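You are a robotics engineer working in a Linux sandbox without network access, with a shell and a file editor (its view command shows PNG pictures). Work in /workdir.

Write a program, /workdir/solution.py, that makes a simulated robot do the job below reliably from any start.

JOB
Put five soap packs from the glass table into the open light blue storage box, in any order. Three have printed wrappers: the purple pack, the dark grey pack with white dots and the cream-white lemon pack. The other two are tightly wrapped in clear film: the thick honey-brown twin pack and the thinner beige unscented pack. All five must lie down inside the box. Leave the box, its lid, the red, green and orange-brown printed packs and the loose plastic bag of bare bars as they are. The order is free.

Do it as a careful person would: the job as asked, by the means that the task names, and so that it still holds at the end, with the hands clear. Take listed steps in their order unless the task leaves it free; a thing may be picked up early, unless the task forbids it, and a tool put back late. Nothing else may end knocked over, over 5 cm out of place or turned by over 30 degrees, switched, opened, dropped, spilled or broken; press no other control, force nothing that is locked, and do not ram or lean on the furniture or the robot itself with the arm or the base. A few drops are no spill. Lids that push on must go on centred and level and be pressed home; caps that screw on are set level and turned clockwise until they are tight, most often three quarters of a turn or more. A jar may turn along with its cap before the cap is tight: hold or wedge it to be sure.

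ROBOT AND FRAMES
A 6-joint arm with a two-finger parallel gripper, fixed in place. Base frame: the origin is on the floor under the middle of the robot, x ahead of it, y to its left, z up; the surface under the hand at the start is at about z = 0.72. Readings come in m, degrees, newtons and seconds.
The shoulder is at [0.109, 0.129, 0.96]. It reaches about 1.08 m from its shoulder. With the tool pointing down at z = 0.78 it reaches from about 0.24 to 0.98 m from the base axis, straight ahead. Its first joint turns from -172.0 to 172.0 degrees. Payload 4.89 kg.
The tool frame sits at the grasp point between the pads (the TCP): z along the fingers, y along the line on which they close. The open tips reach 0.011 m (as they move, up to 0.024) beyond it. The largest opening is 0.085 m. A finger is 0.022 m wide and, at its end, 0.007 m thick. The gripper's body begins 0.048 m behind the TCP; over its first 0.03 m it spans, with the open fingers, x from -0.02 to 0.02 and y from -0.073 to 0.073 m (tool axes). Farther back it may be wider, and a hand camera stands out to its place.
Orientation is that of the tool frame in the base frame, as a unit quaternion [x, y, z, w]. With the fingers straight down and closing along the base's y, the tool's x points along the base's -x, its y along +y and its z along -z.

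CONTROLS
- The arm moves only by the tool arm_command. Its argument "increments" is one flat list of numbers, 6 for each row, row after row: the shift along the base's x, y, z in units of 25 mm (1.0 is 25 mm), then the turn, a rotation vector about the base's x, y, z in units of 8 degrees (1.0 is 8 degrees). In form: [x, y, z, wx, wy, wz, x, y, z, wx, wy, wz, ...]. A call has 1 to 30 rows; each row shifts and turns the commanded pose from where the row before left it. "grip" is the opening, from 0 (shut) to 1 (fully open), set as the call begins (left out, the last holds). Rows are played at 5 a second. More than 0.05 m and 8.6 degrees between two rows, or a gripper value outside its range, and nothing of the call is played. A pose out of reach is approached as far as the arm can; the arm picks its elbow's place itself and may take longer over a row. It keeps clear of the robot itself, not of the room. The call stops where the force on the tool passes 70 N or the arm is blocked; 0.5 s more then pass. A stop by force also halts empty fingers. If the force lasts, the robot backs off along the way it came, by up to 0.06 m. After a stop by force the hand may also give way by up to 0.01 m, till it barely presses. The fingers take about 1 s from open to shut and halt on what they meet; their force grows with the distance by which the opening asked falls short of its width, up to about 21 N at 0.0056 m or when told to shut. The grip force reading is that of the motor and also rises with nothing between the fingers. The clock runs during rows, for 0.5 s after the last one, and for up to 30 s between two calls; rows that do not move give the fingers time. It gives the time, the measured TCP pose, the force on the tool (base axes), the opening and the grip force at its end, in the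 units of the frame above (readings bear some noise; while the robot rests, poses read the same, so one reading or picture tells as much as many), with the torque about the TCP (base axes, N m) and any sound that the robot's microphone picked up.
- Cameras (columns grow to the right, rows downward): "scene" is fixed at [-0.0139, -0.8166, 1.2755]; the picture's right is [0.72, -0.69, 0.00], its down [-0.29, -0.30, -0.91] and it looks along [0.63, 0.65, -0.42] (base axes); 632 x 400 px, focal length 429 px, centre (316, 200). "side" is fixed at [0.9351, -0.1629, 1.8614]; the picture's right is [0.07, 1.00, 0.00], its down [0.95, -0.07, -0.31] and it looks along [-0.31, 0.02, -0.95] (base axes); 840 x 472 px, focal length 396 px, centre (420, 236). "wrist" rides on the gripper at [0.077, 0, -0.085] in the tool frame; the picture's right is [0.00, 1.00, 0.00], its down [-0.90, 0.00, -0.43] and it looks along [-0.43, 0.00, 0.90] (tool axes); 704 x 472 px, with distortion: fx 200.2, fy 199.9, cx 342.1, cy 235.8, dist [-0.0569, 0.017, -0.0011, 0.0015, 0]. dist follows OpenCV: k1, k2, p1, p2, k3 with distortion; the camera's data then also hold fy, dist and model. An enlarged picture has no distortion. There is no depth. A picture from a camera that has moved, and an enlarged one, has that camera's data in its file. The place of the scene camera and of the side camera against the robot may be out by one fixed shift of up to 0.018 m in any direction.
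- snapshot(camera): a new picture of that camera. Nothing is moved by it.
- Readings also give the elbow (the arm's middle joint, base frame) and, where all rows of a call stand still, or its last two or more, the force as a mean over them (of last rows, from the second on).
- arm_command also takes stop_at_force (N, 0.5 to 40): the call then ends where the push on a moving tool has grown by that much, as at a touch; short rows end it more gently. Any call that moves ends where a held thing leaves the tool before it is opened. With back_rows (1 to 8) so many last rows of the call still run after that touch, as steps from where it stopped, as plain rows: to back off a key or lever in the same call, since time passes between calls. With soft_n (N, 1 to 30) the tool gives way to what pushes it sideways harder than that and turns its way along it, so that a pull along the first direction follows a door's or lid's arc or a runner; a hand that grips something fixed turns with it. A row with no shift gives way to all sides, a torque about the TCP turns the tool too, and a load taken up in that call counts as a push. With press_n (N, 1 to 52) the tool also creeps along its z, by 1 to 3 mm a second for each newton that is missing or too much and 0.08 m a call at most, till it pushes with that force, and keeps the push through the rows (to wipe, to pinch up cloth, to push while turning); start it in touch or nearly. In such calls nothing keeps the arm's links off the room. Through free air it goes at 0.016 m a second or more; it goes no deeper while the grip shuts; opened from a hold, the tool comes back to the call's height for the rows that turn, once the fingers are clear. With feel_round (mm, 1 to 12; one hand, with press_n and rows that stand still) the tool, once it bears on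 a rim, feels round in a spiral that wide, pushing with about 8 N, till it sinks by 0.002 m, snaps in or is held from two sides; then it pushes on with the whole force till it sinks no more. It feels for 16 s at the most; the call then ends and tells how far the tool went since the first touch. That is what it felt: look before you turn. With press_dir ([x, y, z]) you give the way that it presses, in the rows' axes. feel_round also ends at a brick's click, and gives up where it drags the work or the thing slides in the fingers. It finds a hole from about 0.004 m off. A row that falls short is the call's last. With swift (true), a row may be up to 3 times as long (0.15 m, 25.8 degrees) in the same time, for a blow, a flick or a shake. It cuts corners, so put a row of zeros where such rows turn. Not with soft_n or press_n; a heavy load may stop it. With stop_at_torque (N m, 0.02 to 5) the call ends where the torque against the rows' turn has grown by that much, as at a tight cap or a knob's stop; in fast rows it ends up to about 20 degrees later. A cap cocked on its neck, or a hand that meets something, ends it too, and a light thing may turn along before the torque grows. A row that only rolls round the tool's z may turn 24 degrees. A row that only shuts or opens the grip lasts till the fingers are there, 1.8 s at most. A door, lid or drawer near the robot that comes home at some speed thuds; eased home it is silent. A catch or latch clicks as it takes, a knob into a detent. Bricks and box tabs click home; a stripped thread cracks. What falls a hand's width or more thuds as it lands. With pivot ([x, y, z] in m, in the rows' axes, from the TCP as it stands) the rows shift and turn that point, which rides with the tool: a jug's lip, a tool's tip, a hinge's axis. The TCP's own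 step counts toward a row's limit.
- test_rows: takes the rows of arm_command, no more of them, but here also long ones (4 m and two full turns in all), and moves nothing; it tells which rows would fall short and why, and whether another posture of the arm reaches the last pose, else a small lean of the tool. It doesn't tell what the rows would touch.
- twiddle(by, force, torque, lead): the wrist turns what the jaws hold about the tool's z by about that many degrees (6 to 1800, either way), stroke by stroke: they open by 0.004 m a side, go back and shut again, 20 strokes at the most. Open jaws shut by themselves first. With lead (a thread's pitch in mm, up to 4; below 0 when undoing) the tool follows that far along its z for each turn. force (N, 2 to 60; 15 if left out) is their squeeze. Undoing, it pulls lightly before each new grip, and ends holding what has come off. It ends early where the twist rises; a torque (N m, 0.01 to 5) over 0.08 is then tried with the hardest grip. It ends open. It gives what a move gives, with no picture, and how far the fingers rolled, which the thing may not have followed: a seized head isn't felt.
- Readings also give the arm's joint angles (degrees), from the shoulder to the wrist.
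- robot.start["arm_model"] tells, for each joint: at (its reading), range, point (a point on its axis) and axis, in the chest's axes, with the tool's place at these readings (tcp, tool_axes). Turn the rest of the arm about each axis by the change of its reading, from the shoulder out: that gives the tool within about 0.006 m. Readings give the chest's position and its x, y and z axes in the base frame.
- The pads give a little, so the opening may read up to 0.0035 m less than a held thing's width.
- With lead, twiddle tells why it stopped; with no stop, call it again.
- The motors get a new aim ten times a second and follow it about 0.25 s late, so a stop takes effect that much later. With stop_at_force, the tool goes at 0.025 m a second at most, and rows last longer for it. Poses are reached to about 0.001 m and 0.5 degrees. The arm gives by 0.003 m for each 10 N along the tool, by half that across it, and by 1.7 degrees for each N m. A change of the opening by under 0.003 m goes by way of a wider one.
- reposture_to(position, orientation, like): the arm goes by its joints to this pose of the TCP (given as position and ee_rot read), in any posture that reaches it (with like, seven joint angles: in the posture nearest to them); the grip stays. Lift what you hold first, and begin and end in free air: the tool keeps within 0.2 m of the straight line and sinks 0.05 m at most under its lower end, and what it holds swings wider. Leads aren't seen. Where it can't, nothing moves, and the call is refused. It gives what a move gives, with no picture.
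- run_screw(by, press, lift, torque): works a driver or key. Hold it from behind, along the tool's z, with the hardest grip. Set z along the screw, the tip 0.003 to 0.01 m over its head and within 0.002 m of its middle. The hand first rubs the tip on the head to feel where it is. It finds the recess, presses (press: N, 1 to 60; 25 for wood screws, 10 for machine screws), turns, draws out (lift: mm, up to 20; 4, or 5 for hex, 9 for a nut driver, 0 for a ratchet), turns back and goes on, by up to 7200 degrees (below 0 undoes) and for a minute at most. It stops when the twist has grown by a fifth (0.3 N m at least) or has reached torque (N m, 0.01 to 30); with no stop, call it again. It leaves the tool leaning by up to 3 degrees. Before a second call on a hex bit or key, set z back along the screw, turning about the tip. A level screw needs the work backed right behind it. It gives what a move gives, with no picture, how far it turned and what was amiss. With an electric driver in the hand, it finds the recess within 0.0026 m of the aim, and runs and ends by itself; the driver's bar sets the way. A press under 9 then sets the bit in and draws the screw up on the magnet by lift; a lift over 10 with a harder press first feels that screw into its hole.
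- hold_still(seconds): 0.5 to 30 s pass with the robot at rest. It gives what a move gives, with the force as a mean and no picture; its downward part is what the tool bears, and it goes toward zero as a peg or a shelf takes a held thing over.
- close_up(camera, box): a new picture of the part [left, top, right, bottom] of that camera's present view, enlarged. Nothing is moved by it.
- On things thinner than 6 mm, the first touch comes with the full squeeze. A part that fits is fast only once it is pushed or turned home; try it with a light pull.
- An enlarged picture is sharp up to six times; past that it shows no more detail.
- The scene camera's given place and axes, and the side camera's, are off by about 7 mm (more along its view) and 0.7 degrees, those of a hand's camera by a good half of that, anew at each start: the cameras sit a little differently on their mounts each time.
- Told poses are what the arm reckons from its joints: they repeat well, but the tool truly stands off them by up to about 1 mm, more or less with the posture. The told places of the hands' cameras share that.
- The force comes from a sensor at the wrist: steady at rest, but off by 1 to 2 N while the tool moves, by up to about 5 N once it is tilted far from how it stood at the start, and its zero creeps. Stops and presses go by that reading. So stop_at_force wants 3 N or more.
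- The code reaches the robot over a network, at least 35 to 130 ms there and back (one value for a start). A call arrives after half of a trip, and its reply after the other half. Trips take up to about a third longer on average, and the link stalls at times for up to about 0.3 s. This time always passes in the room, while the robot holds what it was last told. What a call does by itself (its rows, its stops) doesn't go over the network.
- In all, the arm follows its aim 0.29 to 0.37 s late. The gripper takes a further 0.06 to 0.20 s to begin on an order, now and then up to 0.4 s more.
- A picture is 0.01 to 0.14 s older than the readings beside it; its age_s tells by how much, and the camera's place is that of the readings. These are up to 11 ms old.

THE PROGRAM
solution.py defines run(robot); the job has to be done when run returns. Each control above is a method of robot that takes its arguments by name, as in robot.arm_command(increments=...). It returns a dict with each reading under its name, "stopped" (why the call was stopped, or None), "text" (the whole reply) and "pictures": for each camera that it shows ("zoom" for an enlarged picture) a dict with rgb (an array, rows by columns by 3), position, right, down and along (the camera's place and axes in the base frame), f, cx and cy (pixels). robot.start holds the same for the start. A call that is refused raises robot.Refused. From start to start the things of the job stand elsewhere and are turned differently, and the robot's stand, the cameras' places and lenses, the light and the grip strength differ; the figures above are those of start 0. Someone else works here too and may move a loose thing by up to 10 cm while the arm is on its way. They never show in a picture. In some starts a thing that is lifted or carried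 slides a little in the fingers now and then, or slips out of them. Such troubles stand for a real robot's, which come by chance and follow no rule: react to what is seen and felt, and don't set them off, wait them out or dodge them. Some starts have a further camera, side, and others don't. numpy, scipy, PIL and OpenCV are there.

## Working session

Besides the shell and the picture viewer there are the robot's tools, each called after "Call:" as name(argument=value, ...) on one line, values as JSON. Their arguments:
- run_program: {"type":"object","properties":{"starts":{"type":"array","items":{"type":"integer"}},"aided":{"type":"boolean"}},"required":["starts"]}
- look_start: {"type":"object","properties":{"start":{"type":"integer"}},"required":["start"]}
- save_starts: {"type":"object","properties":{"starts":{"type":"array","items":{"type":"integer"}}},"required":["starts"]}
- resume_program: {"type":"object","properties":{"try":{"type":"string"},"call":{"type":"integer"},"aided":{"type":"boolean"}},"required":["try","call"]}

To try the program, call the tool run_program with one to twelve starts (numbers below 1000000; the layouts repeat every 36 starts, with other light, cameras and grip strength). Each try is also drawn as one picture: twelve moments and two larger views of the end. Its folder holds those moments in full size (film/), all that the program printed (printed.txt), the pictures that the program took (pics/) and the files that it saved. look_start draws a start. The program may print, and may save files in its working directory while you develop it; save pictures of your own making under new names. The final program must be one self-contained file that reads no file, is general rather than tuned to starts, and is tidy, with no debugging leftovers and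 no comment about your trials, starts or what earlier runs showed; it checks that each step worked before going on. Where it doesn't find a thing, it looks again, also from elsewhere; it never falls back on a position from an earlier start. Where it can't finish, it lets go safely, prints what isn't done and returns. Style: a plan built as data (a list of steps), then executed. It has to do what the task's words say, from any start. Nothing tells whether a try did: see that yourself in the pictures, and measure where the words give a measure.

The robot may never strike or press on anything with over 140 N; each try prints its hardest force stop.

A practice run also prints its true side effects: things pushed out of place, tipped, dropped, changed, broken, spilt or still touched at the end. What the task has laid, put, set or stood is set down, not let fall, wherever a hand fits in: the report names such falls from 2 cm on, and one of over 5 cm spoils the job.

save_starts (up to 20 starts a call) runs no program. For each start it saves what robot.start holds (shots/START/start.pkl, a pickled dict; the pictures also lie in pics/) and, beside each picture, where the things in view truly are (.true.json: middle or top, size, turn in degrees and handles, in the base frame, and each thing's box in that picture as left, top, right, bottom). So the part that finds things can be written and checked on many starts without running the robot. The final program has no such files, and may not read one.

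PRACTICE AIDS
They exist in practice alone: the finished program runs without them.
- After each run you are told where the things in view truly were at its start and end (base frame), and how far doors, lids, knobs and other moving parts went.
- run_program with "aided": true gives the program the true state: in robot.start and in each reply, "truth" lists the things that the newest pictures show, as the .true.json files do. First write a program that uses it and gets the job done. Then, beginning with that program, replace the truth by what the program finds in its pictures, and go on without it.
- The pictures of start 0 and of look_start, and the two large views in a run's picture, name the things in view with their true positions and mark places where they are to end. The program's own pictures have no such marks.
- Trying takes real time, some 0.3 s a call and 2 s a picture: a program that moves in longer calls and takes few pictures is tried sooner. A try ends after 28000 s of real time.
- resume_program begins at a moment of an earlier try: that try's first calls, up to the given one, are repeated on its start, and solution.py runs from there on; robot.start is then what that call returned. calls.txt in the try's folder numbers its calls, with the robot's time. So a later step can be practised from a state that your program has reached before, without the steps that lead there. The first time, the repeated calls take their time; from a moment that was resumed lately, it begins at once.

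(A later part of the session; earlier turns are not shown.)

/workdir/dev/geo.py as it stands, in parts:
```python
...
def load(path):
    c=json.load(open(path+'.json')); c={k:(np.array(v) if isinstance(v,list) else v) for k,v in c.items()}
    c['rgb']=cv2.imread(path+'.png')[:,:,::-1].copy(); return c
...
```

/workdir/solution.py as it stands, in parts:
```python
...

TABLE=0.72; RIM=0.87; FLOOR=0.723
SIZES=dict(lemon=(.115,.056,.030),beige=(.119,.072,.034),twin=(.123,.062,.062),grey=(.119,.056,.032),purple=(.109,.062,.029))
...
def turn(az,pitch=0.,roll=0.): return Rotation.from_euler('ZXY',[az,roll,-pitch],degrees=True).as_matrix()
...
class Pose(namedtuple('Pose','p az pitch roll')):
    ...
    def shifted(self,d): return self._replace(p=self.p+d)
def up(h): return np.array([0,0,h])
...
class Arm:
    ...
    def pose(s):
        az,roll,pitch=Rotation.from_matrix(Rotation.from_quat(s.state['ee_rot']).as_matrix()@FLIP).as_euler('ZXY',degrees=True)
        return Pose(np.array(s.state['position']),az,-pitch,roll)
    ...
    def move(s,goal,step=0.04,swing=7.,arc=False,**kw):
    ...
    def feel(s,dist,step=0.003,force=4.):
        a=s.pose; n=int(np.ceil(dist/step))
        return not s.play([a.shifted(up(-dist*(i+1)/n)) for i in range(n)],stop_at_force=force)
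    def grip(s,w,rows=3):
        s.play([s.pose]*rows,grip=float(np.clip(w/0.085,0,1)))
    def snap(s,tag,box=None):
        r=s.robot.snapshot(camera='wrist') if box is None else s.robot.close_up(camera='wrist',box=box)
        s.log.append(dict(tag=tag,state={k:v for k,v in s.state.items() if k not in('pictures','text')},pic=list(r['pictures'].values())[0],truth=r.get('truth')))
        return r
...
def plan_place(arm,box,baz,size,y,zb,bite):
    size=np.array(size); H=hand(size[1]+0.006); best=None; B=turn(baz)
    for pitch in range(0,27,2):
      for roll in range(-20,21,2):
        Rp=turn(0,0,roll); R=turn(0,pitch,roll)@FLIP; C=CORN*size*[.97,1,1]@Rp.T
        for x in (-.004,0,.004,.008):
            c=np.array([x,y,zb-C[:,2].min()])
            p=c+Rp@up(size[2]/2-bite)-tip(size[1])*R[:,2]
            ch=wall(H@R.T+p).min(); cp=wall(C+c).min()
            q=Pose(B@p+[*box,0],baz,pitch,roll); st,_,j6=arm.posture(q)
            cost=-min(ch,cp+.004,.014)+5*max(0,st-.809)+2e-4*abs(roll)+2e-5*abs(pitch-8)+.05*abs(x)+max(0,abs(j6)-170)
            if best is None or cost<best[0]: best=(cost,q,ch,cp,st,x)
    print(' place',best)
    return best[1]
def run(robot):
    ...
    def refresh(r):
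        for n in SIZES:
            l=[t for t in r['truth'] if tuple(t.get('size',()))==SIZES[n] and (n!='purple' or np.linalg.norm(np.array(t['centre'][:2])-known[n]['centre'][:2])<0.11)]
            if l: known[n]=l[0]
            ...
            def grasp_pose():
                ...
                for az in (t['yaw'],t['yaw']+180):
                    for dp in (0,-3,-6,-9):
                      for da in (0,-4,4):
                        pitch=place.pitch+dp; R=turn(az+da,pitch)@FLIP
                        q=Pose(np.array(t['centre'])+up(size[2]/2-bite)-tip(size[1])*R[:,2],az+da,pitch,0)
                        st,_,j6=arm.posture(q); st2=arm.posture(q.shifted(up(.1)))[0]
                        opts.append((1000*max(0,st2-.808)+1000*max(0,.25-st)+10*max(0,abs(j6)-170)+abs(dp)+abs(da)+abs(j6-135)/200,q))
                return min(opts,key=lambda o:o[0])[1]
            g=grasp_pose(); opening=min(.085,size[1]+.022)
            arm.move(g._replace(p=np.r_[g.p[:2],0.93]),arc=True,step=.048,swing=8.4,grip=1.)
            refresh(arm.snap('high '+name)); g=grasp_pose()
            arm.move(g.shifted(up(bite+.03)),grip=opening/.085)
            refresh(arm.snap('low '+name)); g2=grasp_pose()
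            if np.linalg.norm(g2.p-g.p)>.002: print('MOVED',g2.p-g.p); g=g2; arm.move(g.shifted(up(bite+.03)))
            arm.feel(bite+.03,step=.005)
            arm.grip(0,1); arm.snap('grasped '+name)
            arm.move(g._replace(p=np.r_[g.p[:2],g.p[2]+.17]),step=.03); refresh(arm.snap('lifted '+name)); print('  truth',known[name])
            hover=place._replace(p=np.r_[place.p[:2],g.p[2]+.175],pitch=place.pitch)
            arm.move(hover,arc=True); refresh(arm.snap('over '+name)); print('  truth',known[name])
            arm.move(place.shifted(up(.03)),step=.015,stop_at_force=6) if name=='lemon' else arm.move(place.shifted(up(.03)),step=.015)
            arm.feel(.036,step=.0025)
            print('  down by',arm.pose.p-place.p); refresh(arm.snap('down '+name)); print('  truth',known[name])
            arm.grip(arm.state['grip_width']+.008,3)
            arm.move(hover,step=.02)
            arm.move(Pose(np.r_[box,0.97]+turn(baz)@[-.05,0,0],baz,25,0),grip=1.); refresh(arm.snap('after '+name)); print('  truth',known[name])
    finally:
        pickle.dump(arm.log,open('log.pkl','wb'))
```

Call:
run_program(starts=[23], aided=true)

```text
start 23: the program ran to its end; ended at 181 s after 101 calls; force stops 0; side effects: soap pack was let fall 3 cm into its place; picture: runs/004_start23/film.png
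truly, at the start (base frame, m): twin soap pack middle [0.523, -0.514, 0.751], turned 53.0 degrees; storage box middle [1.003, -0.28, 0.795], turned -65.0 degrees; soap pack middle [0.896, 0.095, 0.735], turned 108.0 degrees; soap pack middle [0.472, -0.313, 0.736], turned 20.0 degrees; soap pack middle [0.683, -0.317, 0.737], turned 91.0 degrees; soap pack middle [0.649, -0.603, 0.734], turned 74.0 degrees
truly, at the end (base frame, m): twin soap pack middle [0.967, -0.205, 0.789], turned 25.0 degrees; storage box middle [1.003, -0.28, 0.795], turned -65.0 degrees; soap pack middle [0.896, 0.088, 0.735], turned 91.0 degrees; soap pack middle [0.995, -0.261, 0.771], turned 25.0 degrees; soap pack middle [1.009, -0.294, 0.755], turned 24.0 degrees; soap pack middle [0.979, -0.229, 0.834], turned 25.0 degrees; blue box right latch middle [1.069, -0.421, 0.831], turned to 168.0 degrees (shut 0.0, open 168.0); soap pack middle [0.973, -0.215, 0.74], turned 25.0 degrees; soap pack middle [1.034, -0.347, 0.74], turned 24.0 degrees; soap pack middle [0.845, -0.325, 0.737], turned -89.0 degrees; soap pack middle [0.829, -0.183, 0.742], turned -77.0 degrees; soap pack middle [0.855, -0.455, 0.74], turned -100.0 degrees; soap pack middle [0.776, -0.355, 0.735], turned -86.0 degrees; soap pack middle [0.748, -0.238, 0.737], turned -66.0 degrees; lid carry handle middle [1.016, -0.519, 0.738], turned to -0.0 degrees (shut 0.0, open 90.0); box lid middle [1.032, -0.538, 0.731], turned -140.0 degrees
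truly, parts that move: blue box left latch turns from 0 (shut) to 168 (open) degrees: 168 at the start, 168 to 168 on the way, 168 at the end; blue box right latch turns from 0 (shut) to 168 (open) degrees: 168 at the start, 168 to 168 on the way, 168 at the end; lid carry handle turns from 0 (shut) to 90 (open) degrees: -0 at the start, -0 to -0 on the way, -0 at the end
.95]}
  mv t=150.4 err [-0.2 -0.3 -1.5] F [-0.3, -0.1, -1.8] w 0.0643 0.0 j 12.6 128.1 None {}
  mv t=152.1 err [ 0.9 -0.6  0.1] F [-0.1, 0.8, -1.8] w 0.0851 0.1 j 26.1 125.5 None {}
  truth {'name': 'soap pack', 'centre': [0.995, -0.261, 0.771], 'size': [0.119, 0.056, 0.032], 'yaw': 25.0, 'tilt': 35, 'foot_top_z': [0.742, 0.8]}
purple
 place (-0.01392, Pose(p=array([ 0.97597161, -0.23081438,  0.84445089]), az=25.0, pitch=12, roll=0), np.float64(0.014602165399302511), np.float64(0.02433227891156463), np.float64(0.804330798021306), 0)
  mv t=155.8 err [-0.7 -0.1 -1.2] F [0.0, 0.3, 0.5] w 0.0851 0.2 j 28.3 47.8 None {}
  mv t=157.8 err [-0.5  0.2  0.1] F [0.1, 0.5, 0.3] w 0.0851 0.0 j 40.7 47.8 None {}
  mv t=160.9 err [ 0.8 -0.2  1. ] F [-0.1, 0.5, 0.1] w 0.0851 0.1 j 42.1 47.8 None {}
  mv t=163.3 err [ 0.  -0.1  0.4] F [0.0, 0.9, 2.7] w 0.0621 35.4 j 42.1 47.8 None {'mean force': [-0.09, 0.78, 1.59]}
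  mv t=165.9 err [ 0.2  0.3 -1. ] F [0.1, 0.8, -1.5] w 0.0621 35.2 j 30.6 47.9 None {}
  truth {'name': 'soap pack', 'centre': [0.649, -0.602, 0.902], 'size': [0.109, 0.062, 0.029], 'yaw': 74.0, 'tilt': 0, 'foot_top_z': [0.887, 0.916]}
  mv t=170.8 err [-0.  -0.2  0. ] F [0.1, -0.1, -1.9] w 0.0621 35.0 j 7.6 130.5 None {}
  truth {'name': 'soap pack', 'centre': [0.649, -0.602, 0.902], 'size': [0.109, 0.062, 0.029], 'yaw': 74.0, 'tilt': 0, 'foot_top_z': [0.887, 0.916]}
  mv t=172.6 err [-0.1  0.2  0.5] F [-0.1, 0.3, -2.6] w 0.0621 34.6 j 17.0 131.0 None {}
  mv t=176.2 err [-0.2  0.2  6.4] F [0.3, 0.2, 0.1] w 0.0621 35.2 j 21.1 131.0 stopped in row 15: the force on the tool changed by as much as was asked; the commanded pose now lies on the row's line, as far along as the tool got {'stopped in row 15': "the force on the tool changed by as much as was asked; the commanded pose now lies on the row's line, as far along as the tool got"}
  down by [-0.00027161  0.00041438  0.00094911]
  truth {'name': 'soap pack', 'centre': [0.649, -0.602, 0.902], 'size': [0.109, 0.062, 0.029], 'yaw': 74.0, 'tilt': 0, 'foot_top_z': [0.887, 0.916]}
  mv t=177.8 err [0.  0.  0.1] F [0.0, 0.4, -0.5] w 0.0704 0.0 j 21.1 131.0 None {'mean force': [0.06, 0.37, -0.36]}
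  mv t=179.8 err [ 0.2 -0.   0.5] F [-0.2, 0.1, -0.7] w 0.0704 0.0 j 12.4 131.0 None {}
  mv t=181.3 err [-0.3 -0.1 -0.9] F [0.2, 0.7, -1.5] w 0.0851 0.0 j 26.3 125.7 None {}
  truth {'name': 'soap pack', 'centre': [0.649, -0.602, 0.902], 'size': [0.109, 0.062, 0.029], 'yaw': 74.0, 'tilt': 0, 'foot_top_z': [0.887, 0.916]}
```

```bash
cd /workdir; cut -c1-170 runs/004_start23/printed.txt | head -62
```

```text
  mv t=2.3 err [-0.2  0.1 -0.8] F [0.1, 0.4, 1.4] w 0.0851 0.0 j 47.8 -10.3 None {}
  mv t=7.7 err [0.1 0.3 0.6] F [0.4, -0.4, -1.4] w 0.0851 0.0 j 91.7 -93.6 None {}
  mv t=14.6 err [-0.2 -0.4  0.2] F [0.6, 1.2, 1.4] w 0.0851 0.1 j 65.8 24.0 None {}
  mv t=18.1 err [0.1 0.1 0.1] F [0.4, 1.3, -1.1] w 0.0851 0.1 j 80.7 65.4 None {}
  mv t=21.1 err [-0.2  0.3  0.7] F [0.2, 0.9, -2.5] w 0.0851 0.0 j 121.9 130.8 None {}
  mv t=24.6 err [ 0.1 -0.6 -0.5] F [0.4, 1.0, -1.2] w 0.0851 0.0 j 28.5 124.7 None {}
lemon
 place (np.float64(-0.005392853264281545), Pose(p=array([ 0.99883351, -0.27867578,  0.7574241 ]), az=25.0, pitch=10, roll=-12), np.float64(0.007832853264281545), np.float
  mv t=28.6 err [0.4 0.4 0. ] F [0.1, 0.5, 0.8] w 0.0851 0.1 j 38.6 66.0 None {}
  mv t=30.5 err [-0.6 -1.   0.5] F [0.3, 0.5, 0.9] w 0.0784 0.0 j 48.5 65.9 None {}
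  mv t=33.3 err [ 0.1  0.3 -0.2] F [0.3, 0.4, 1.2] w 0.0784 0.0 j 49.8 65.9 None {}
  mv t=35.5 err [0.2 0.  0.2] F [0.0, 0.1, 2.0] w 0.056 35.3 j 49.7 65.9 None {'mean force': [-0.01, 0.34, 1.37]}
  mv t=37.8 err [ -0.5  -0.  -23.9] F [-0.1, 0.6, 1.1] w 0.0 26.6 j 41.9 66.1 stopped in row 9: the held thing left the tool; the commanded pose is now the measured one {
  truth {'name': 'soap pack', 'centre': [0.896, 0.088, 0.735], 'size': [0.115, 0.056, 0.03], 'yaw': 91.0, 'tilt': 0, 'foot_top_z': [0.72, 0.75]}
  mv t=42.0 err [-0.2 -0.4 -1. ] F [0.0, -0.1, -1.2] w 0.0 26.6 j 13.0 129.3 None {}
  truth {'name': 'soap pack', 'centre': [0.896, 0.088, 0.735], 'size': [0.115, 0.056, 0.03], 'yaw': 91.0, 'tilt': 0, 'foot_top_z': [0.72, 0.75]}
  mv t=48.6 err [0.6 0.3 0.8] F [-0.3, -0.3, -1.2] w 0.0 26.6 j 15.6 129.9 None {}
  mv t=52.3 err [ 0.1 -0.2 -0.8] F [0.4, 0.1, -0.8] w 0.0 26.3 j 16.3 129.9 None {}
  down by [ 6.66489619e-04  7.57763450e-05 -6.02409847e-03]
  truth {'name': 'soap pack', 'centre': [0.896, 0.088, 0.735], 'size': [0.115, 0.056, 0.03], 'yaw': 91.0, 'tilt': 0, 'foot_top_z': [0.72, 0.75]}
  mv t=54.1 err [0.1 0.  0.3] F [-0.1, 0.2, -0.8] w 0.008 0.2 j 14.3 129.9 None {'mean force': [-0.12, 0.24, -0.78]}
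  mv t=57.5 err [-0.4  0.3  0.4] F [-0.4, 0.4, -1.4] w 0.008 0.2 j 13.1 129.3 None {}
  mv t=59.2 err [-0.4  0.2 -0.4] F [-0.1, 0.6, -1.4] w 0.0851 0.1 j 27.6 125.8 None {}
  truth {'name': 'soap pack', 'centre': [0.896, 0.088, 0.735], 'size': [0.115, 0.056, 0.03], 'yaw': 91.0, 'tilt': 0, 'foot_top_z': [0.72, 0.75]}
beige
 place (np.float64(-0.006766904761904786), Pose(p=array([ 1.01423393, -0.30265277,  0.79376602]), az=25.0, pitch=12, roll=-20), np.float64(0.012787347569366288), np.float
  mv t=62.8 err [ 0.4 -0.6  0.4] F [0.2, 0.4, 0.4] w 0.0851 0.0 j 73.9 47.2 None {}
  mv t=64.6 err [ 0.1  0.7 -0.5] F [0.0, 0.6, 0.9] w 0.0851 0.1 j 81.2 47.1 None {}
  mv t=67.7 err [0.1 0.3 0.4] F [-0.2, 0.9, 0.8] w 0.0851 0.0 j 82.4 47.1 None {}
  mv t=69.6 err [-0.1  0.   0.2] F [-0.2, 0.4, 1.0] w 0.072 35.7 j 82.5 47.1 None {'mean force': [-0.37, 0.48, 1.14]}
  mv t=72.2 err [ 0.1 -0.4 -0.7] F [-0.2, 0.8, -2.0] w 0.072 35.8 j 75.1 47.0 None {}
  truth {'name': 'soap pack', 'centre': [0.682, -0.319, 0.906], 'size': [0.119, 0.072, 0.034], 'yaw': 91.0, 'tilt': 0, 'foot_top_z': [0.889, 0.923]}
  mv t=76.0 err [ 0.3  0.1 -0.3] F [-0.1, -0.1, -4.3] w 0.072 35.7 j 11.4 127.7 None {}
  truth {'name': 'soap pack', 'centre': [1.011, -0.303, 0.912], 'size': [0.119, 0.072, 0.034], 'yaw': 25.0, 'tilt': 20, 'foot_top_z': [0.883, 0.94]}
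  mv t=79.1 err [-0.7 -0.3  0.4] F [0.1, 0.1, -3.9] w 0.072 35.7 j 16.9 127.7 None {}
  mv t=82.8 err [ 0.4 -0.1 -0.2] F [0.1, 0.4, -3.7] w 0.072 35.8 j 18.1 127.7 None {}
  down by [-0.00033393 -0.00044723 -0.00576602]
  truth {'name': 'soap pack', 'centre': [1.017, -0.306, 0.78], 'size': [0.119, 0.072, 0.034], 'yaw': 25.0, 'tilt': 20, 'foot_top_z': [0.752, 0.808]}
  mv t=84.4 err [ 0.1  0.3 -0.2] F [0.0, 0.3, -2.3] w 0.0803 0.6 j 17.9 127.7 None {'mean force': [-0.22, 0.54, -2.45]}
  mv t=87.6 err [ 0.3 -0.2  0.1] F [-0.1, -0.3, -1.9] w 0.0803 0.0 j 11.4 127.5 None {}
  mv t=89.5 err [-0.8 -0.3  0. ] F [0.3, 0.4, -1.2] w 0.0851 0.0 j 27.2 125.8 None {}
  truth {'name': 'soap pack', 'centre': [1.012, -0.299, 0.758], 'size': [0.119, 0.072, 0.034], 'yaw': 25.0, 'tilt': 44, 'foot_top_z': [0.721, 0.795]}
twin
 place (np.float64(-0.009288152617852164), Pose(p=array([ 0.97454011, -0.22918026,  0.81028106]), az=25.0, pitch=14, roll=6), np.float64(0.010608152617852164), np.float64
  mv t=93.5 err [-0.  -0.3 -0.1] F [0.6, 0.2, 0.3] w 0.0851 0.2 j 78.5 62.3 None {}
  mv t=95.3 err [-0.3  0.4 -0. ] F [0.1, 0.1, 0.4] w 0.0851 0.0 j 84.4 62.3 None {}
  mv t=98.5 err [ 0.9 -0.2 -0.2] F [-0.2, 0.5, 0.0] w 0.0851 0.0 j 86.1 62.3 None {}
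  mv t=100.7 err [ 0.  -0.1  0.2] F [-0.5, 0.8, 0.1] w 0.0621 35.7 j 86.1 62.3 None {'mean force': [-0.41, 0.66, 0.17]}
  mv t=103.3 err [-0.3 -0.1 -0.1] F [0.0, -0.1, -4.2] w 0.0621 35.2 j 78.1 62.3 None {}
  truth {'name': 'twin soap pack', 'centre': [0.522, -0.514, 0.921], 'size': [0.123, 0.062, 0.062], 'yaw': 53.0, 'tilt': 0, 'foot_top_z': [0.89, 0.952]}
  mv t=108.2 err [ 0.6  0.6 -0.3] F [-0.2, 0.4, -4.7] w 0.0621 35.9 j 11.7 130.3 None {}
  truth {'name': 'twin soap pack', 'centre': [0.959, -0.221, 0.926], 'size': [0.123, 0.062, 0.062], 'yaw': 24.0, 'tilt': 6, 'foot_top_z': [0.892, 0.96]}
  mv t=111.2 err [-0.3  0.1 -0.3] F [-0.2, 0.0, -4.3] w 0.0621 35.6 j 14.0 130.4 None {}
  mv t=114.9 err [-0.2 -0.6  4.9] F [0.1, -0.2, -2.8] w 0.0621 35.8 j 17.3 130.4 stopped in row 15: the force on the tool changed by as much as was asked; the commanded p
  down by [-0.00054011 -0.00051974 -0.00138106]
  truth {'name': 'twin soap pack', 'centre': [0.977, -0.227, 0.791], 'size': [0.123, 0.062, 0.062], 'yaw': 25.0, 'tilt': 6, 'foot_top_z': [0.756, 0.825]}
  mv t=116.5 err [0.1 0.1 0. ] F [-0.5, 0.0, 0.1] w 0.0704 0.1 j 16.7 129.9 None {'mean force': [-0.15, 0.08, -0.55]}
  mv t=119.4 err [-0.4  0.5  0.3] F [0.0, 0.2, -0.7] w 0.0704 0.2 j 12.8 130.2 None {}
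  mv t=120.9 err [ 0.4 -0.8  0.3] F [0.1, 0.7, -1.2] w 0.0851 0.1 j 25.2 125.5 None {}
  truth {'name': 'twin soap pack', 'centre': [0.976, -0.225, 0.789], 'size': [0.123, 0.062, 0.062], 'yaw': 25.0, 'tilt': 0, 'foot_top_z': [0.758, 0.82]}
grey
 place (-0.01032, Pose(p=array([ 1.00917635, -0.30235782,  0.82349236]), az=25.0, pitch=12, roll=-18), np.float64(0.016558996659018478), np.float64(0.015400646258503414),
```

```bash
cd /workdir; cat > dev/sheet.py <<'E'
import pickle,sys,cv2,numpy as np
# sheet.py out cols scale run:tagprefix ...
out,cols,sc=sys.argv[1],int(sys.argv[2]),float(sys.argv[3]); ims=[]
for a in sys.argv[4:]:
    run,*tags=a.split(':')
    import glob
    d=glob.glob(f'/workdir/runs/{run}_*')[0]
    for i,e in enumerate(pickle.load(open(d+'/log.pkl','rb'))):
        if any(e['tag'].startswith(t) or t==str(i) for t in tags):
            im=cv2.resize(e['pic']['rgb'][:,:,::-1],(int(704*sc),int(472*sc)),interpolation=cv2.INTER_AREA)
            cv2.putText(im,f"{run} {i} {e['tag']}",(5,16),0,0.5,(0,255,255),1); ims.append(im)
while len(ims)%cols: ims.append(ims[0]*0)
cv2.imwrite(out,np.vstack([np.hstack(ims[i:i+cols]) for i in range(0,len(ims),cols)]))
E
python3 dev/sheet.py dev/a.png 3 0.9 004:0:1:2:3:4:5:6:7:8:9:10:11
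```

```text
(no output)
```

View /workdir/dev/a.png

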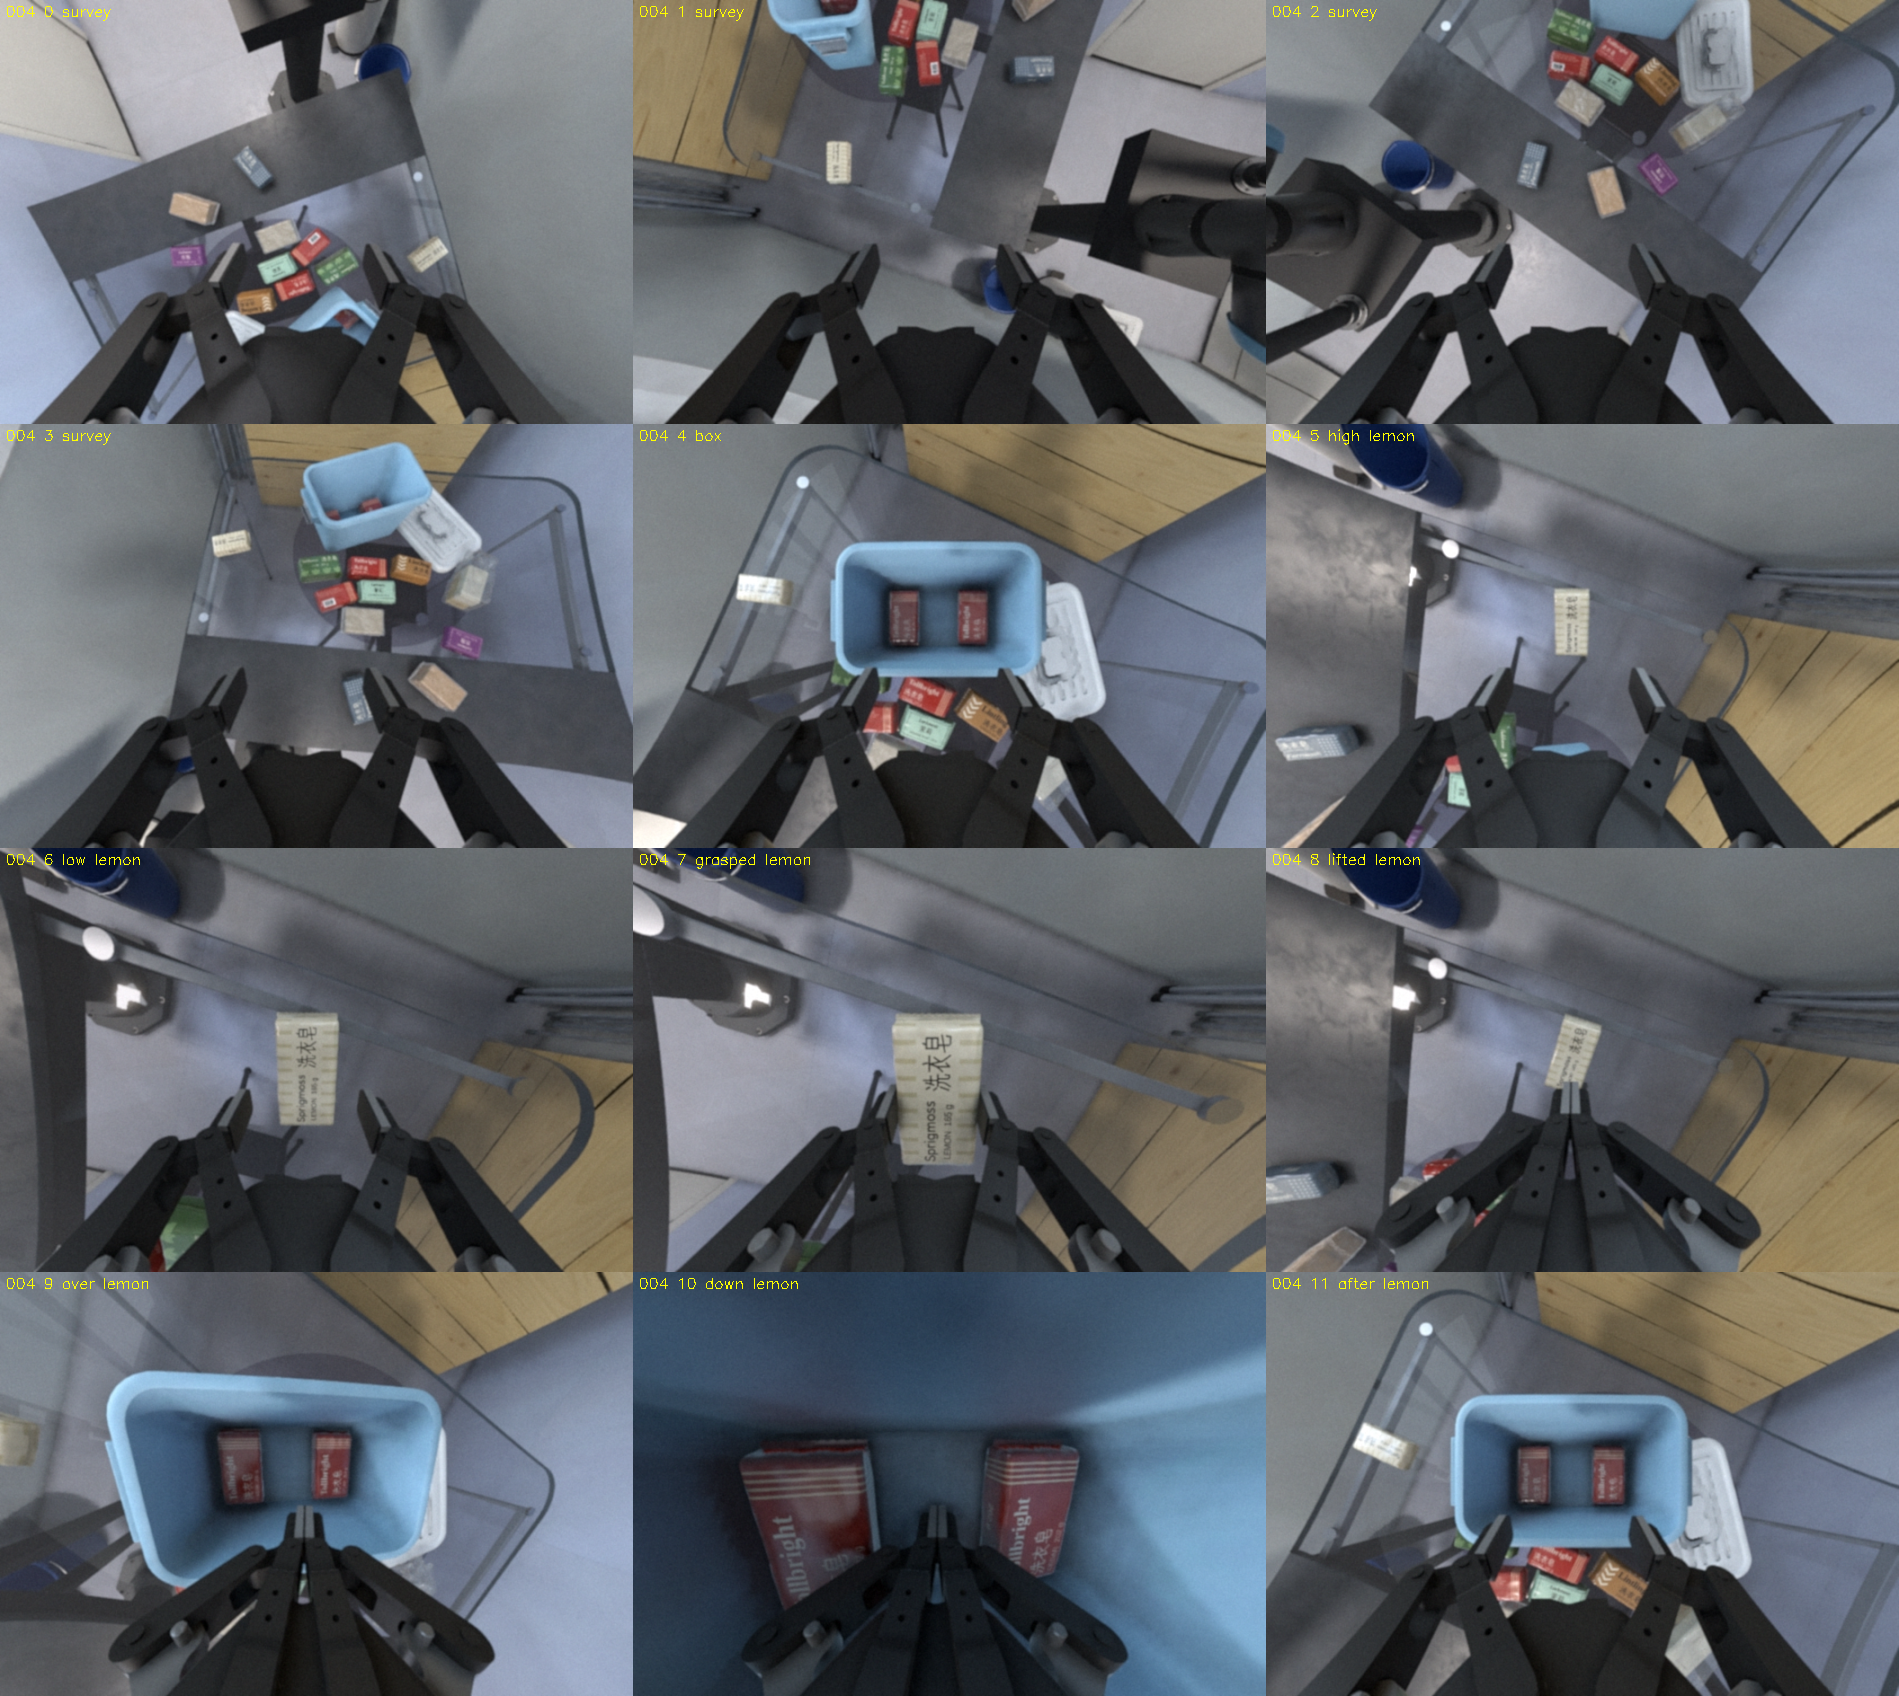

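```bash
cd /workdir; python3 - <<'E'
s=open('solution.py').read()
s=s.replace("TABLE=0.72;","OUT=[]\ndef print(*a): OUT.append(' '.join(str(x) for x in a))\nTABLE=0.72;")
s=s.replace("cost=-min(ch,cp+.004,.014)+5*max(0,st-.809)+2e-4*abs(roll)","cost=-min(ch,cp+.004,.011)+5*max(0,st-.810)+3e-4*abs(roll)")
a=s.index("            g=grasp_pose(); opening"); b=s.index("            arm.move(place.shifted(up(.03))")
body='''            for attempt in range(4):
                g=grasp_pose(); opening=min(.085,size[1]+.022)
                arm.move(g._replace(p=np.r_[g.p[:2],0.93]),arc=True,step=.048,swing=8.4,grip=1.)
                refresh(arm.snap('high '+name)); g=grasp_pose(); print('  truth',known[name])
                arm.move(g.shifted(up(bite+.03)),grip=opening/.085)
                refresh(arm.snap('low '+name)); g2=grasp_pose()
                if np.linalg.norm(g2.p-g.p)>.002: print('MOVED',g2.p-g.p); g=g2; arm.move(g.shifted(up(bite+.03)))
                arm.feel(bite+.03,step=.005)
                arm.grip(0,1); arm.snap('grasped '+name)
                if not arm.move(g._replace(p=np.r_[g.p[:2],g.p[2]+.17]),step=.03):
                    arm.grip(.085); refresh(arm.snap('lost '+name)); print('LOST lift',known[name]); continue
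                hover=place._replace(p=np.r_[place.p[:2],g.p[2]+.175],pitch=place.pitch)
                if not arm.move(hover,arc=True):
                    arm.grip(.085); refresh(arm.snap('lost '+name)); print('LOST carry',known[name]); continue
                refresh(arm.snap('over '+name)); print('  truth',known[name])
                break
'''
s=s[:a]+body+s[b:]
s=s.replace("""(n!='purple' or np.linalg.norm(np.array(t['centre'][:2])-known[n]['centre'][:2])<0.11)""","""(n!='purple' or np.linalg.norm(np.array(t['centre'][:2])-box-turn(baz)[:2,:2]@[-.2374,.028])>0.02)""")
s=s.replace("pickle.dump(arm.log,open('log.pkl','wb'))","pickle.dump(arm.log,open('log.pkl','wb')); open('trace.txt','w').write('\\n'.join(OUT))")
s=s.replace("print('  down by',arm.pose.p-place.p); refresh(arm.snap('down '+name)); print('  truth',known[name])","print('  down by',arm.pose.p-place.p)")
open('solution.py','w').write(s)
import numpy as np
c,sn=np.cos(np.radians(25)),np.sin(np.radians(25)); d=np.array([0.676-0.903,-0.255+0.18]); print(c*d[0]+sn*d[1],-sn*d[0]+c*d[1])
E
```

```text
-0.237428237287872 0.02796126138739001
```

Call:
run_program(starts=[23,0,4,14,5,10], aided=true)

```text
start 23: the program ran to its end; ended at 245 s after 141 calls; force stops 0; side effects: none; picture: runs/005_start23/film.png
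truly, at the start (base frame, m): twin soap pack middle [0.523, -0.514, 0.751], turned 53.0 degrees; storage box middle [1.003, -0.28, 0.795], turned -65.0 degrees; soap pack middle [0.896, 0.095, 0.735], turned 108.0 degrees; soap pack middle [0.472, -0.313, 0.736], turned 20.0 degrees; soap pack middle [0.683, -0.317, 0.737], turned 91.0 degrees; soap pack middle [0.649, -0.603, 0.734], turned 74.0 degrees
truly, at the end (base frame, m): twin soap pack middle [0.977, -0.224, 0.789], turned 25.0 degrees; storage box middle [1.003, -0.28, 0.795], turned -65.0 degrees; soap pack middle [1.004, -0.281, 0.738], turned 25.0 degrees; soap pack middle [1.017, -0.304, 0.806], turned 25.0 degrees; soap pack middle [1.019, -0.307, 0.773], turned 26.0 degrees; soap pack middle [0.98, -0.23, 0.834], turned 25.0 degrees; blue box right latch middle [1.069, -0.421, 0.831], turned to 168.0 degrees (shut 0.0, open 168.0); soap pack middle [1.034, -0.346, 0.74], turned 26.0 degrees; soap pack middle [0.971, -0.21, 0.74], turned 24.0 degrees; soap pack middle [0.845, -0.325, 0.737], turned -89.0 degrees; soap pack middle [0.829, -0.183, 0.742], turned -77.0 degrees; soap pack middle [0.855, -0.455, 0.74], turned -100.0 degrees; soap pack middle [0.776, -0.355, 0.735], turned -86.0 degrees; soap pack middle [0.748, -0.238, 0.737], turned -66.0 degrees; lid carry handle middle [1.016, -0.519, 0.738], turned to -0.0 degrees (shut 0.0, open 90.0); box lid middle [1.032, -0.538, 0.731], turned -140.0 degrees
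truly, parts that move: blue box left latch turns from 0 (shut) to 168 (open) degrees: 168 at the start, 168 to 168 on the way, 168 at the end; blue box right latch turns from 0 (shut) to 168 (open) degrees: 168 at the start, 168 to 168 on the way, 168 at the end; lid carry handle turns from 0 (shut) to 90 (open) degrees: -0 at the start, -0 to -0 on the way, -0 at the end

start 0: the program ran to its end; ended at 190 s after 93 calls; force stops 0; side effects: none; picture: runs/005_start0/film.png
truly, at the start (base frame, m): twin soap pack middle [0.579, -0.454, 0.751], turned 91.0 degrees; storage box middle [0.903, -0.18, 0.795], turned -65.0 degrees; soap pack middle [0.644, 0.168, 0.735], turned 111.0 degrees; soap pack middle [0.346, -0.076, 0.736], turned 68.0 degrees; soap pack middle [0.553, -0.28, 0.737], turned -21.0 degrees; soap pack middle [0.409, -0.456, 0.734], turned -169.0 degrees; blue box left latch middle [0.837, -0.039, 0.831], turned to 168.0 degrees (shut 0.0, open 168.0); soap pack middle [0.648, -0.138, 0.737], turned -66.0 degrees; soap pack middle [0.729, -0.084, 0.742], turned -77.0 degrees; soap pack middle [0.676, -0.255, 0.735], turned -86.0 degrees; soap pack middle [0.745, -0.225, 0.737], turned -89.0 degrees; soap pack middle [0.873, -0.115, 0.74], turned 25.0 degrees
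truly, at the end (base frame, m): twin soap pack middle [0.877, -0.123, 0.789], turned 25.0 degrees; storage box middle [0.903, -0.18, 0.795], turned -65.0 degrees; soap pack middle [0.9, -0.181, 0.738], turned 25.0 degrees; soap pack middle [0.914, -0.204, 0.806], turned -155.0 degrees; soap pack middle [0.915, -0.207, 0.773], turned 25.0 degrees; soap pack middle [0.88, -0.129, 0.834], turned -154.0 degrees; blue box right latch middle [0.969, -0.321, 0.831], turned to 168.0 degrees (shut 0.0, open 168.0); soap pack middle [0.935, -0.249, 0.74], turned 26.0 degrees; soap pack middle [0.871, -0.11, 0.74], turned 24.0 degrees; soap pack middle [0.745, -0.225, 0.737], turned -89.0 degrees; soap pack middle [0.729, -0.084, 0.742], turned -77.0 degrees; soap pack middle [0.755, -0.355, 0.74], turned -100.0 degrees; soap pack middle [0.676, -0.255, 0.735], turned -86.0 degrees; soap pack middle [0.648, -0.138, 0.737], turned -66.0 degrees; lid carry handle middle [0.916, -0.419, 0.738], turned to -0.0 degrees (shut 0.0, open 90.0); box lid middle [0.932, -0.438, 0.731], turned -140.0 degrees
truly, parts that move: blue box left latch turns from 0 (shut) to 168 (open) degrees: 168 at the start, 168 to 168 on the way, 168 at the end; blue box right latch turns from 0 (shut) to 168 (open) degrees: 168 at the start, 168 to 168 on the way, 168 at the end; lid carry handle turns from 0 (shut) to 90 (open) degrees: -0 at the start, -0 to -0 on the way, -0 at the end

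start 4: the program ran to its end; ended at 201 s after 103 calls; force stops 0; side effects: none; picture: runs/005_start4/film.png
truly, at the start (base frame, m): twin soap pack middle [0.391, -0.258, 0.751], turned 135.0 degrees; storage box middle [0.865, -0.553, 0.795], turned -110.0 degrees; soap pack middle [0.721, -0.012, 0.735], turned -176.0 degrees; soap pack middle [0.499, -0.015, 0.736], turned 34.0 degrees; soap pack middle [0.612, -0.354, 0.737], turned 46.0 degrees; soap pack middle [0.309, -0.367, 0.734], turned 61.0 degrees
truly, at the end (base frame, m): twin soap pack middle [0.886, -0.495, 0.789], turned -20.0 degrees; storage box middle [0.865, -0.554, 0.795], turned -110.0 degrees; soap pack middle [0.868, -0.557, 0.738], turned 160.0 degrees; soap pack middle [0.864, -0.581, 0.806], turned -21.0 degrees; soap pack middle [0.859, -0.582, 0.773], turned -20.0 degrees; soap pack middle [0.883, -0.501, 0.834], turned -20.0 degrees; blue box left latch middle [0.918, -0.407, 0.831], turned to 168.0 degrees (shut 0.0, open 168.0); soap pack middle [0.841, -0.619, 0.74], turned -20.0 degrees; soap pack middle [0.891, -0.482, 0.74], turned -20.0 degrees; soap pack middle [0.721, -0.474, 0.737], turned -134.0 degrees; soap pack middle [0.81, -0.362, 0.742], turned -122.0 degrees; soap pack middle [0.637, -0.573, 0.74], turned -145.0 degrees; soap pack middle [0.652, -0.446, 0.735], turned -131.0 degrees; soap pack middle [0.714, -0.343, 0.737], turned -111.0 degrees; lid carry handle middle [0.705, -0.732, 0.738], turned to -0.0 degrees (shut 0.0, open 90.0); box lid middle [0.703, -0.756, 0.731], turned 175.0 degrees
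truly, parts that move: blue box left latch turns from 0 (shut) to 168 (open) degrees: 168 at the start, 168 to 168 on the way, 168 at the end; lid carry handle turns from 0 (shut) to 90 (open) degrees: -0 at the start, -0 to -0 on the way, -0 at the end

start 14: the program ran to its end; ended at 189 s after 101 calls; force stops 0; side effects: none; picture: runs/005_start14/film.png
truly, at the start (base frame, m): twin soap pack middle [0.637, -0.351, 0.751], turned -124.0 degrees; storage box middle [0.953, -0.18, 0.795], turned -65.0 degrees; soap pack middle [0.647, 0.119, 0.735], turned 101.0 degrees; soap pack middle [0.504, -0.105, 0.736], turned 139.0 degrees; soap pack middle [0.633, -0.218, 0.737], turned 91.0 degrees; soap pack middle [0.583, -0.513, 0.735], turned -92.0 degrees
truly, at the end (base frame, m): twin soap pack middle [0.928, -0.124, 0.789], turned -155.0 degrees; storage box middle [0.953, -0.18, 0.795], turned -65.0 degrees; soap pack middle [0.95, -0.182, 0.738], turned 25.0 degrees; soap pack middle [0.964, -0.204, 0.806], turned 25.0 degrees; soap pack middle [0.966, -0.206, 0.773], turned 25.0 degrees; soap pack middle [0.929, -0.129, 0.834], turned -155.0 degrees; blue box left latch middle [0.887, -0.039, 0.831], turned to 168.0 degrees (shut 0.0, open 168.0); soap pack middle [0.921, -0.11, 0.74], turned 24.0 degrees; soap pack middle [0.986, -0.251, 0.74], turned 27.0 degrees; soap pack middle [0.795, -0.225, 0.737], turned -89.0 degrees; soap pack middle [0.779, -0.084, 0.742], turned -77.0 degrees; soap pack middle [0.805, -0.355, 0.74], turned -100.0 degrees; soap pack middle [0.726, -0.255, 0.735], turned -86.0 degrees; soap pack middle [0.698, -0.138, 0.737], turned -66.0 degrees; lid carry handle middle [0.966, -0.419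, 0.738], turned to -0.0 degrees (shut 0.0, open 90.0); box lid middle [0.982, -0.438, 0.731], turned -140.0 degrees
truly, parts that move: blue box left latch turns from 0 (shut) to 168 (open) degrees: 168 at the start, 168 to 168 on the way, 168 at the end; lid carry handle turns from 0 (shut) to 90 (open) degrees: -0 at the start, -0 to -0 on the way, -0 at the end

start 5: the program ran to its end; ended at 185 s after 92 calls; force stops 0; side effects: none; picture: runs/005_start5/film.png
truly, at the start (base frame, m): twin soap pack middle [0.731, -0.387, 0.751], turned -23.0 degrees; storage box middle [1.003, -0.18, 0.795], turned -65.0 degrees; soap pack middle [0.822, 0.226, 0.735], turned 176.0 degrees; soap pack middle [0.484, -0.231, 0.736], turned 132.0 degrees; soap pack middle [0.683, -0.218, 0.737], turned 91.0 degrees; soap pack middle [0.491, -0.445, 0.734], turned -121.0 degrees
truly, at the end (base frame, m): twin soap pack middle [0.977, -0.122, 0.789], turned 25.0 degrees; storage box middle [1.003, -0.18, 0.795], turned -65.0 degrees; soap pack middle [1.003, -0.179, 0.738], turned 25.0 degrees; soap pack middle [1.022, -0.2, 0.806], turned 25.0 degrees; soap pack middle [1.014, -0.206, 0.773], turned 25.0 degrees; soap pack middle [0.979, -0.129, 0.834], turned -156.0 degrees; blue box left latch middle [0.937, -0.039, 0.831], turned to 168.0 degrees (shut 0.0, open 168.0); blue box right latch middle [1.069, -0.321, 0.831], turned to 168.0 degrees (shut 0.0, open 168.0); soap pack middle [1.034, -0.247, 0.74], turned 26.0 degrees; soap pack middle [0.971, -0.111, 0.74], turned 24.0 degrees; soap pack middle [0.845, -0.225, 0.737], turned -89.0 degrees; soap pack middle [0.829, -0.084, 0.742], turned -77.0 degrees; soap pack middle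 [0.855, -0.355, 0.74], turned -100.0 degrees; soap pack middle [0.776, -0.255, 0.735], turned -86.0 degrees; soap pack middle [0.748, -0.138, 0.737], turned -66.0 degrees; lid carry handle middle [1.016, -0.419, 0.738], turned to -0.0 degrees (shut 0.0, open 90.0)
truly, parts that move: blue box left latch turns from 0 (shut) to 168 (open) degrees: 168 at the start, 168 to 168 on the way, 168 at the end; blue box right latch turns from 0 (shut) to 168 (open) degrees: 168 at the start, 168 to 168 on the way, 168 at the end; lid carry handle turns from 0 (shut) to 90 (open) degrees: -0 at the start, -0 to -0 on the way, -0 at the end

start 10: the program ran to its end; ended at 187 s after 92 calls; force stops 0; side effects: none; picture: runs/005_start10/film.png
truly, at the start (base frame, m): twin soap pack middle [0.62, -0.449, 0.751], turned -176.0 degrees; storage box middle [0.903, -0.23, 0.795], turned -65.0 degrees; soap pack middle [0.74, 0.089, 0.735], turned -178.0 degrees; soap pack middle [0.308, -0.143, 0.736], turned -106.0 degrees; soap pack middle [0.441, -0.234, 0.737], turned 178.0 degrees; soap pack middle [0.303, -0.306, 0.734], turned 150.0 degrees; soap pack middle [0.648, -0.188, 0.737], turned -66.0 degrees; soap pack middle [0.729, -0.134, 0.742], turned -77.0 degrees; soap pack middle [0.676, -0.305, 0.735], turned -86.0 degrees; blue box left latch middle [0.837, -0.089, 0.831], turned to 168.0 degrees (shut 0.0, open 168.0)
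truly, at the end (base frame, m): twin soap pack middle [0.877, -0.173, 0.789], turned -155.0 degrees; storage box middle [0.903, -0.23, 0.795], turned -65.0 degrees; soap pack middle [0.9, -0.231, 0.738], turned 25.0 degrees; soap pack middle [0.915, -0.253, 0.806], turned -155.0 degrees; soap pack middle [0.916, -0.255, 0.773], turned -155.0 degrees; soap pack middle [0.879, -0.178, 0.834], turned 25.0 degrees; blue box right latch middle [0.969, -0.371, 0.831], turned to 168.0 degrees (shut 0.0, open 168.0); soap pack middle [0.934, -0.298, 0.74], turned 26.0 degrees; soap pack middle [0.872, -0.162, 0.74], turned 24.0 degrees; soap pack middle [0.745, -0.275, 0.737], turned -89.0 degrees; soap pack middle [0.729, -0.134, 0.742], turned -77.0 degrees; soap pack middle [0.755, -0.405, 0.74], turned -100.0 degrees; soap pack middle [0.676, -0.305, 0.735], turned -86.0 degrees; soap pack middle [0.648, -0.188, 0.737], turned -66.0 degrees; lid carry handle middle [0.916, -0.469, 0.738], turned to -0.0 degrees (shut 0.0, open 90.0); box lid middle [0.932, -0.488, 0.731], turned -140.0 degrees
truly, parts that move: blue box left latch turns from 0 (shut) to 168 (open) degrees: 168 at the start, 168 to 168 on the way, 168 at the end; blue box right latch turns from 0 (shut) to 168 (open) degrees: 168 at the start, 168 to 168 on the way, 168 at the end; lid carry handle turns from 0 (shut) to 90 (open) degrees: -0 at the start, -0 to -0 on the way, -0 at the end
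```

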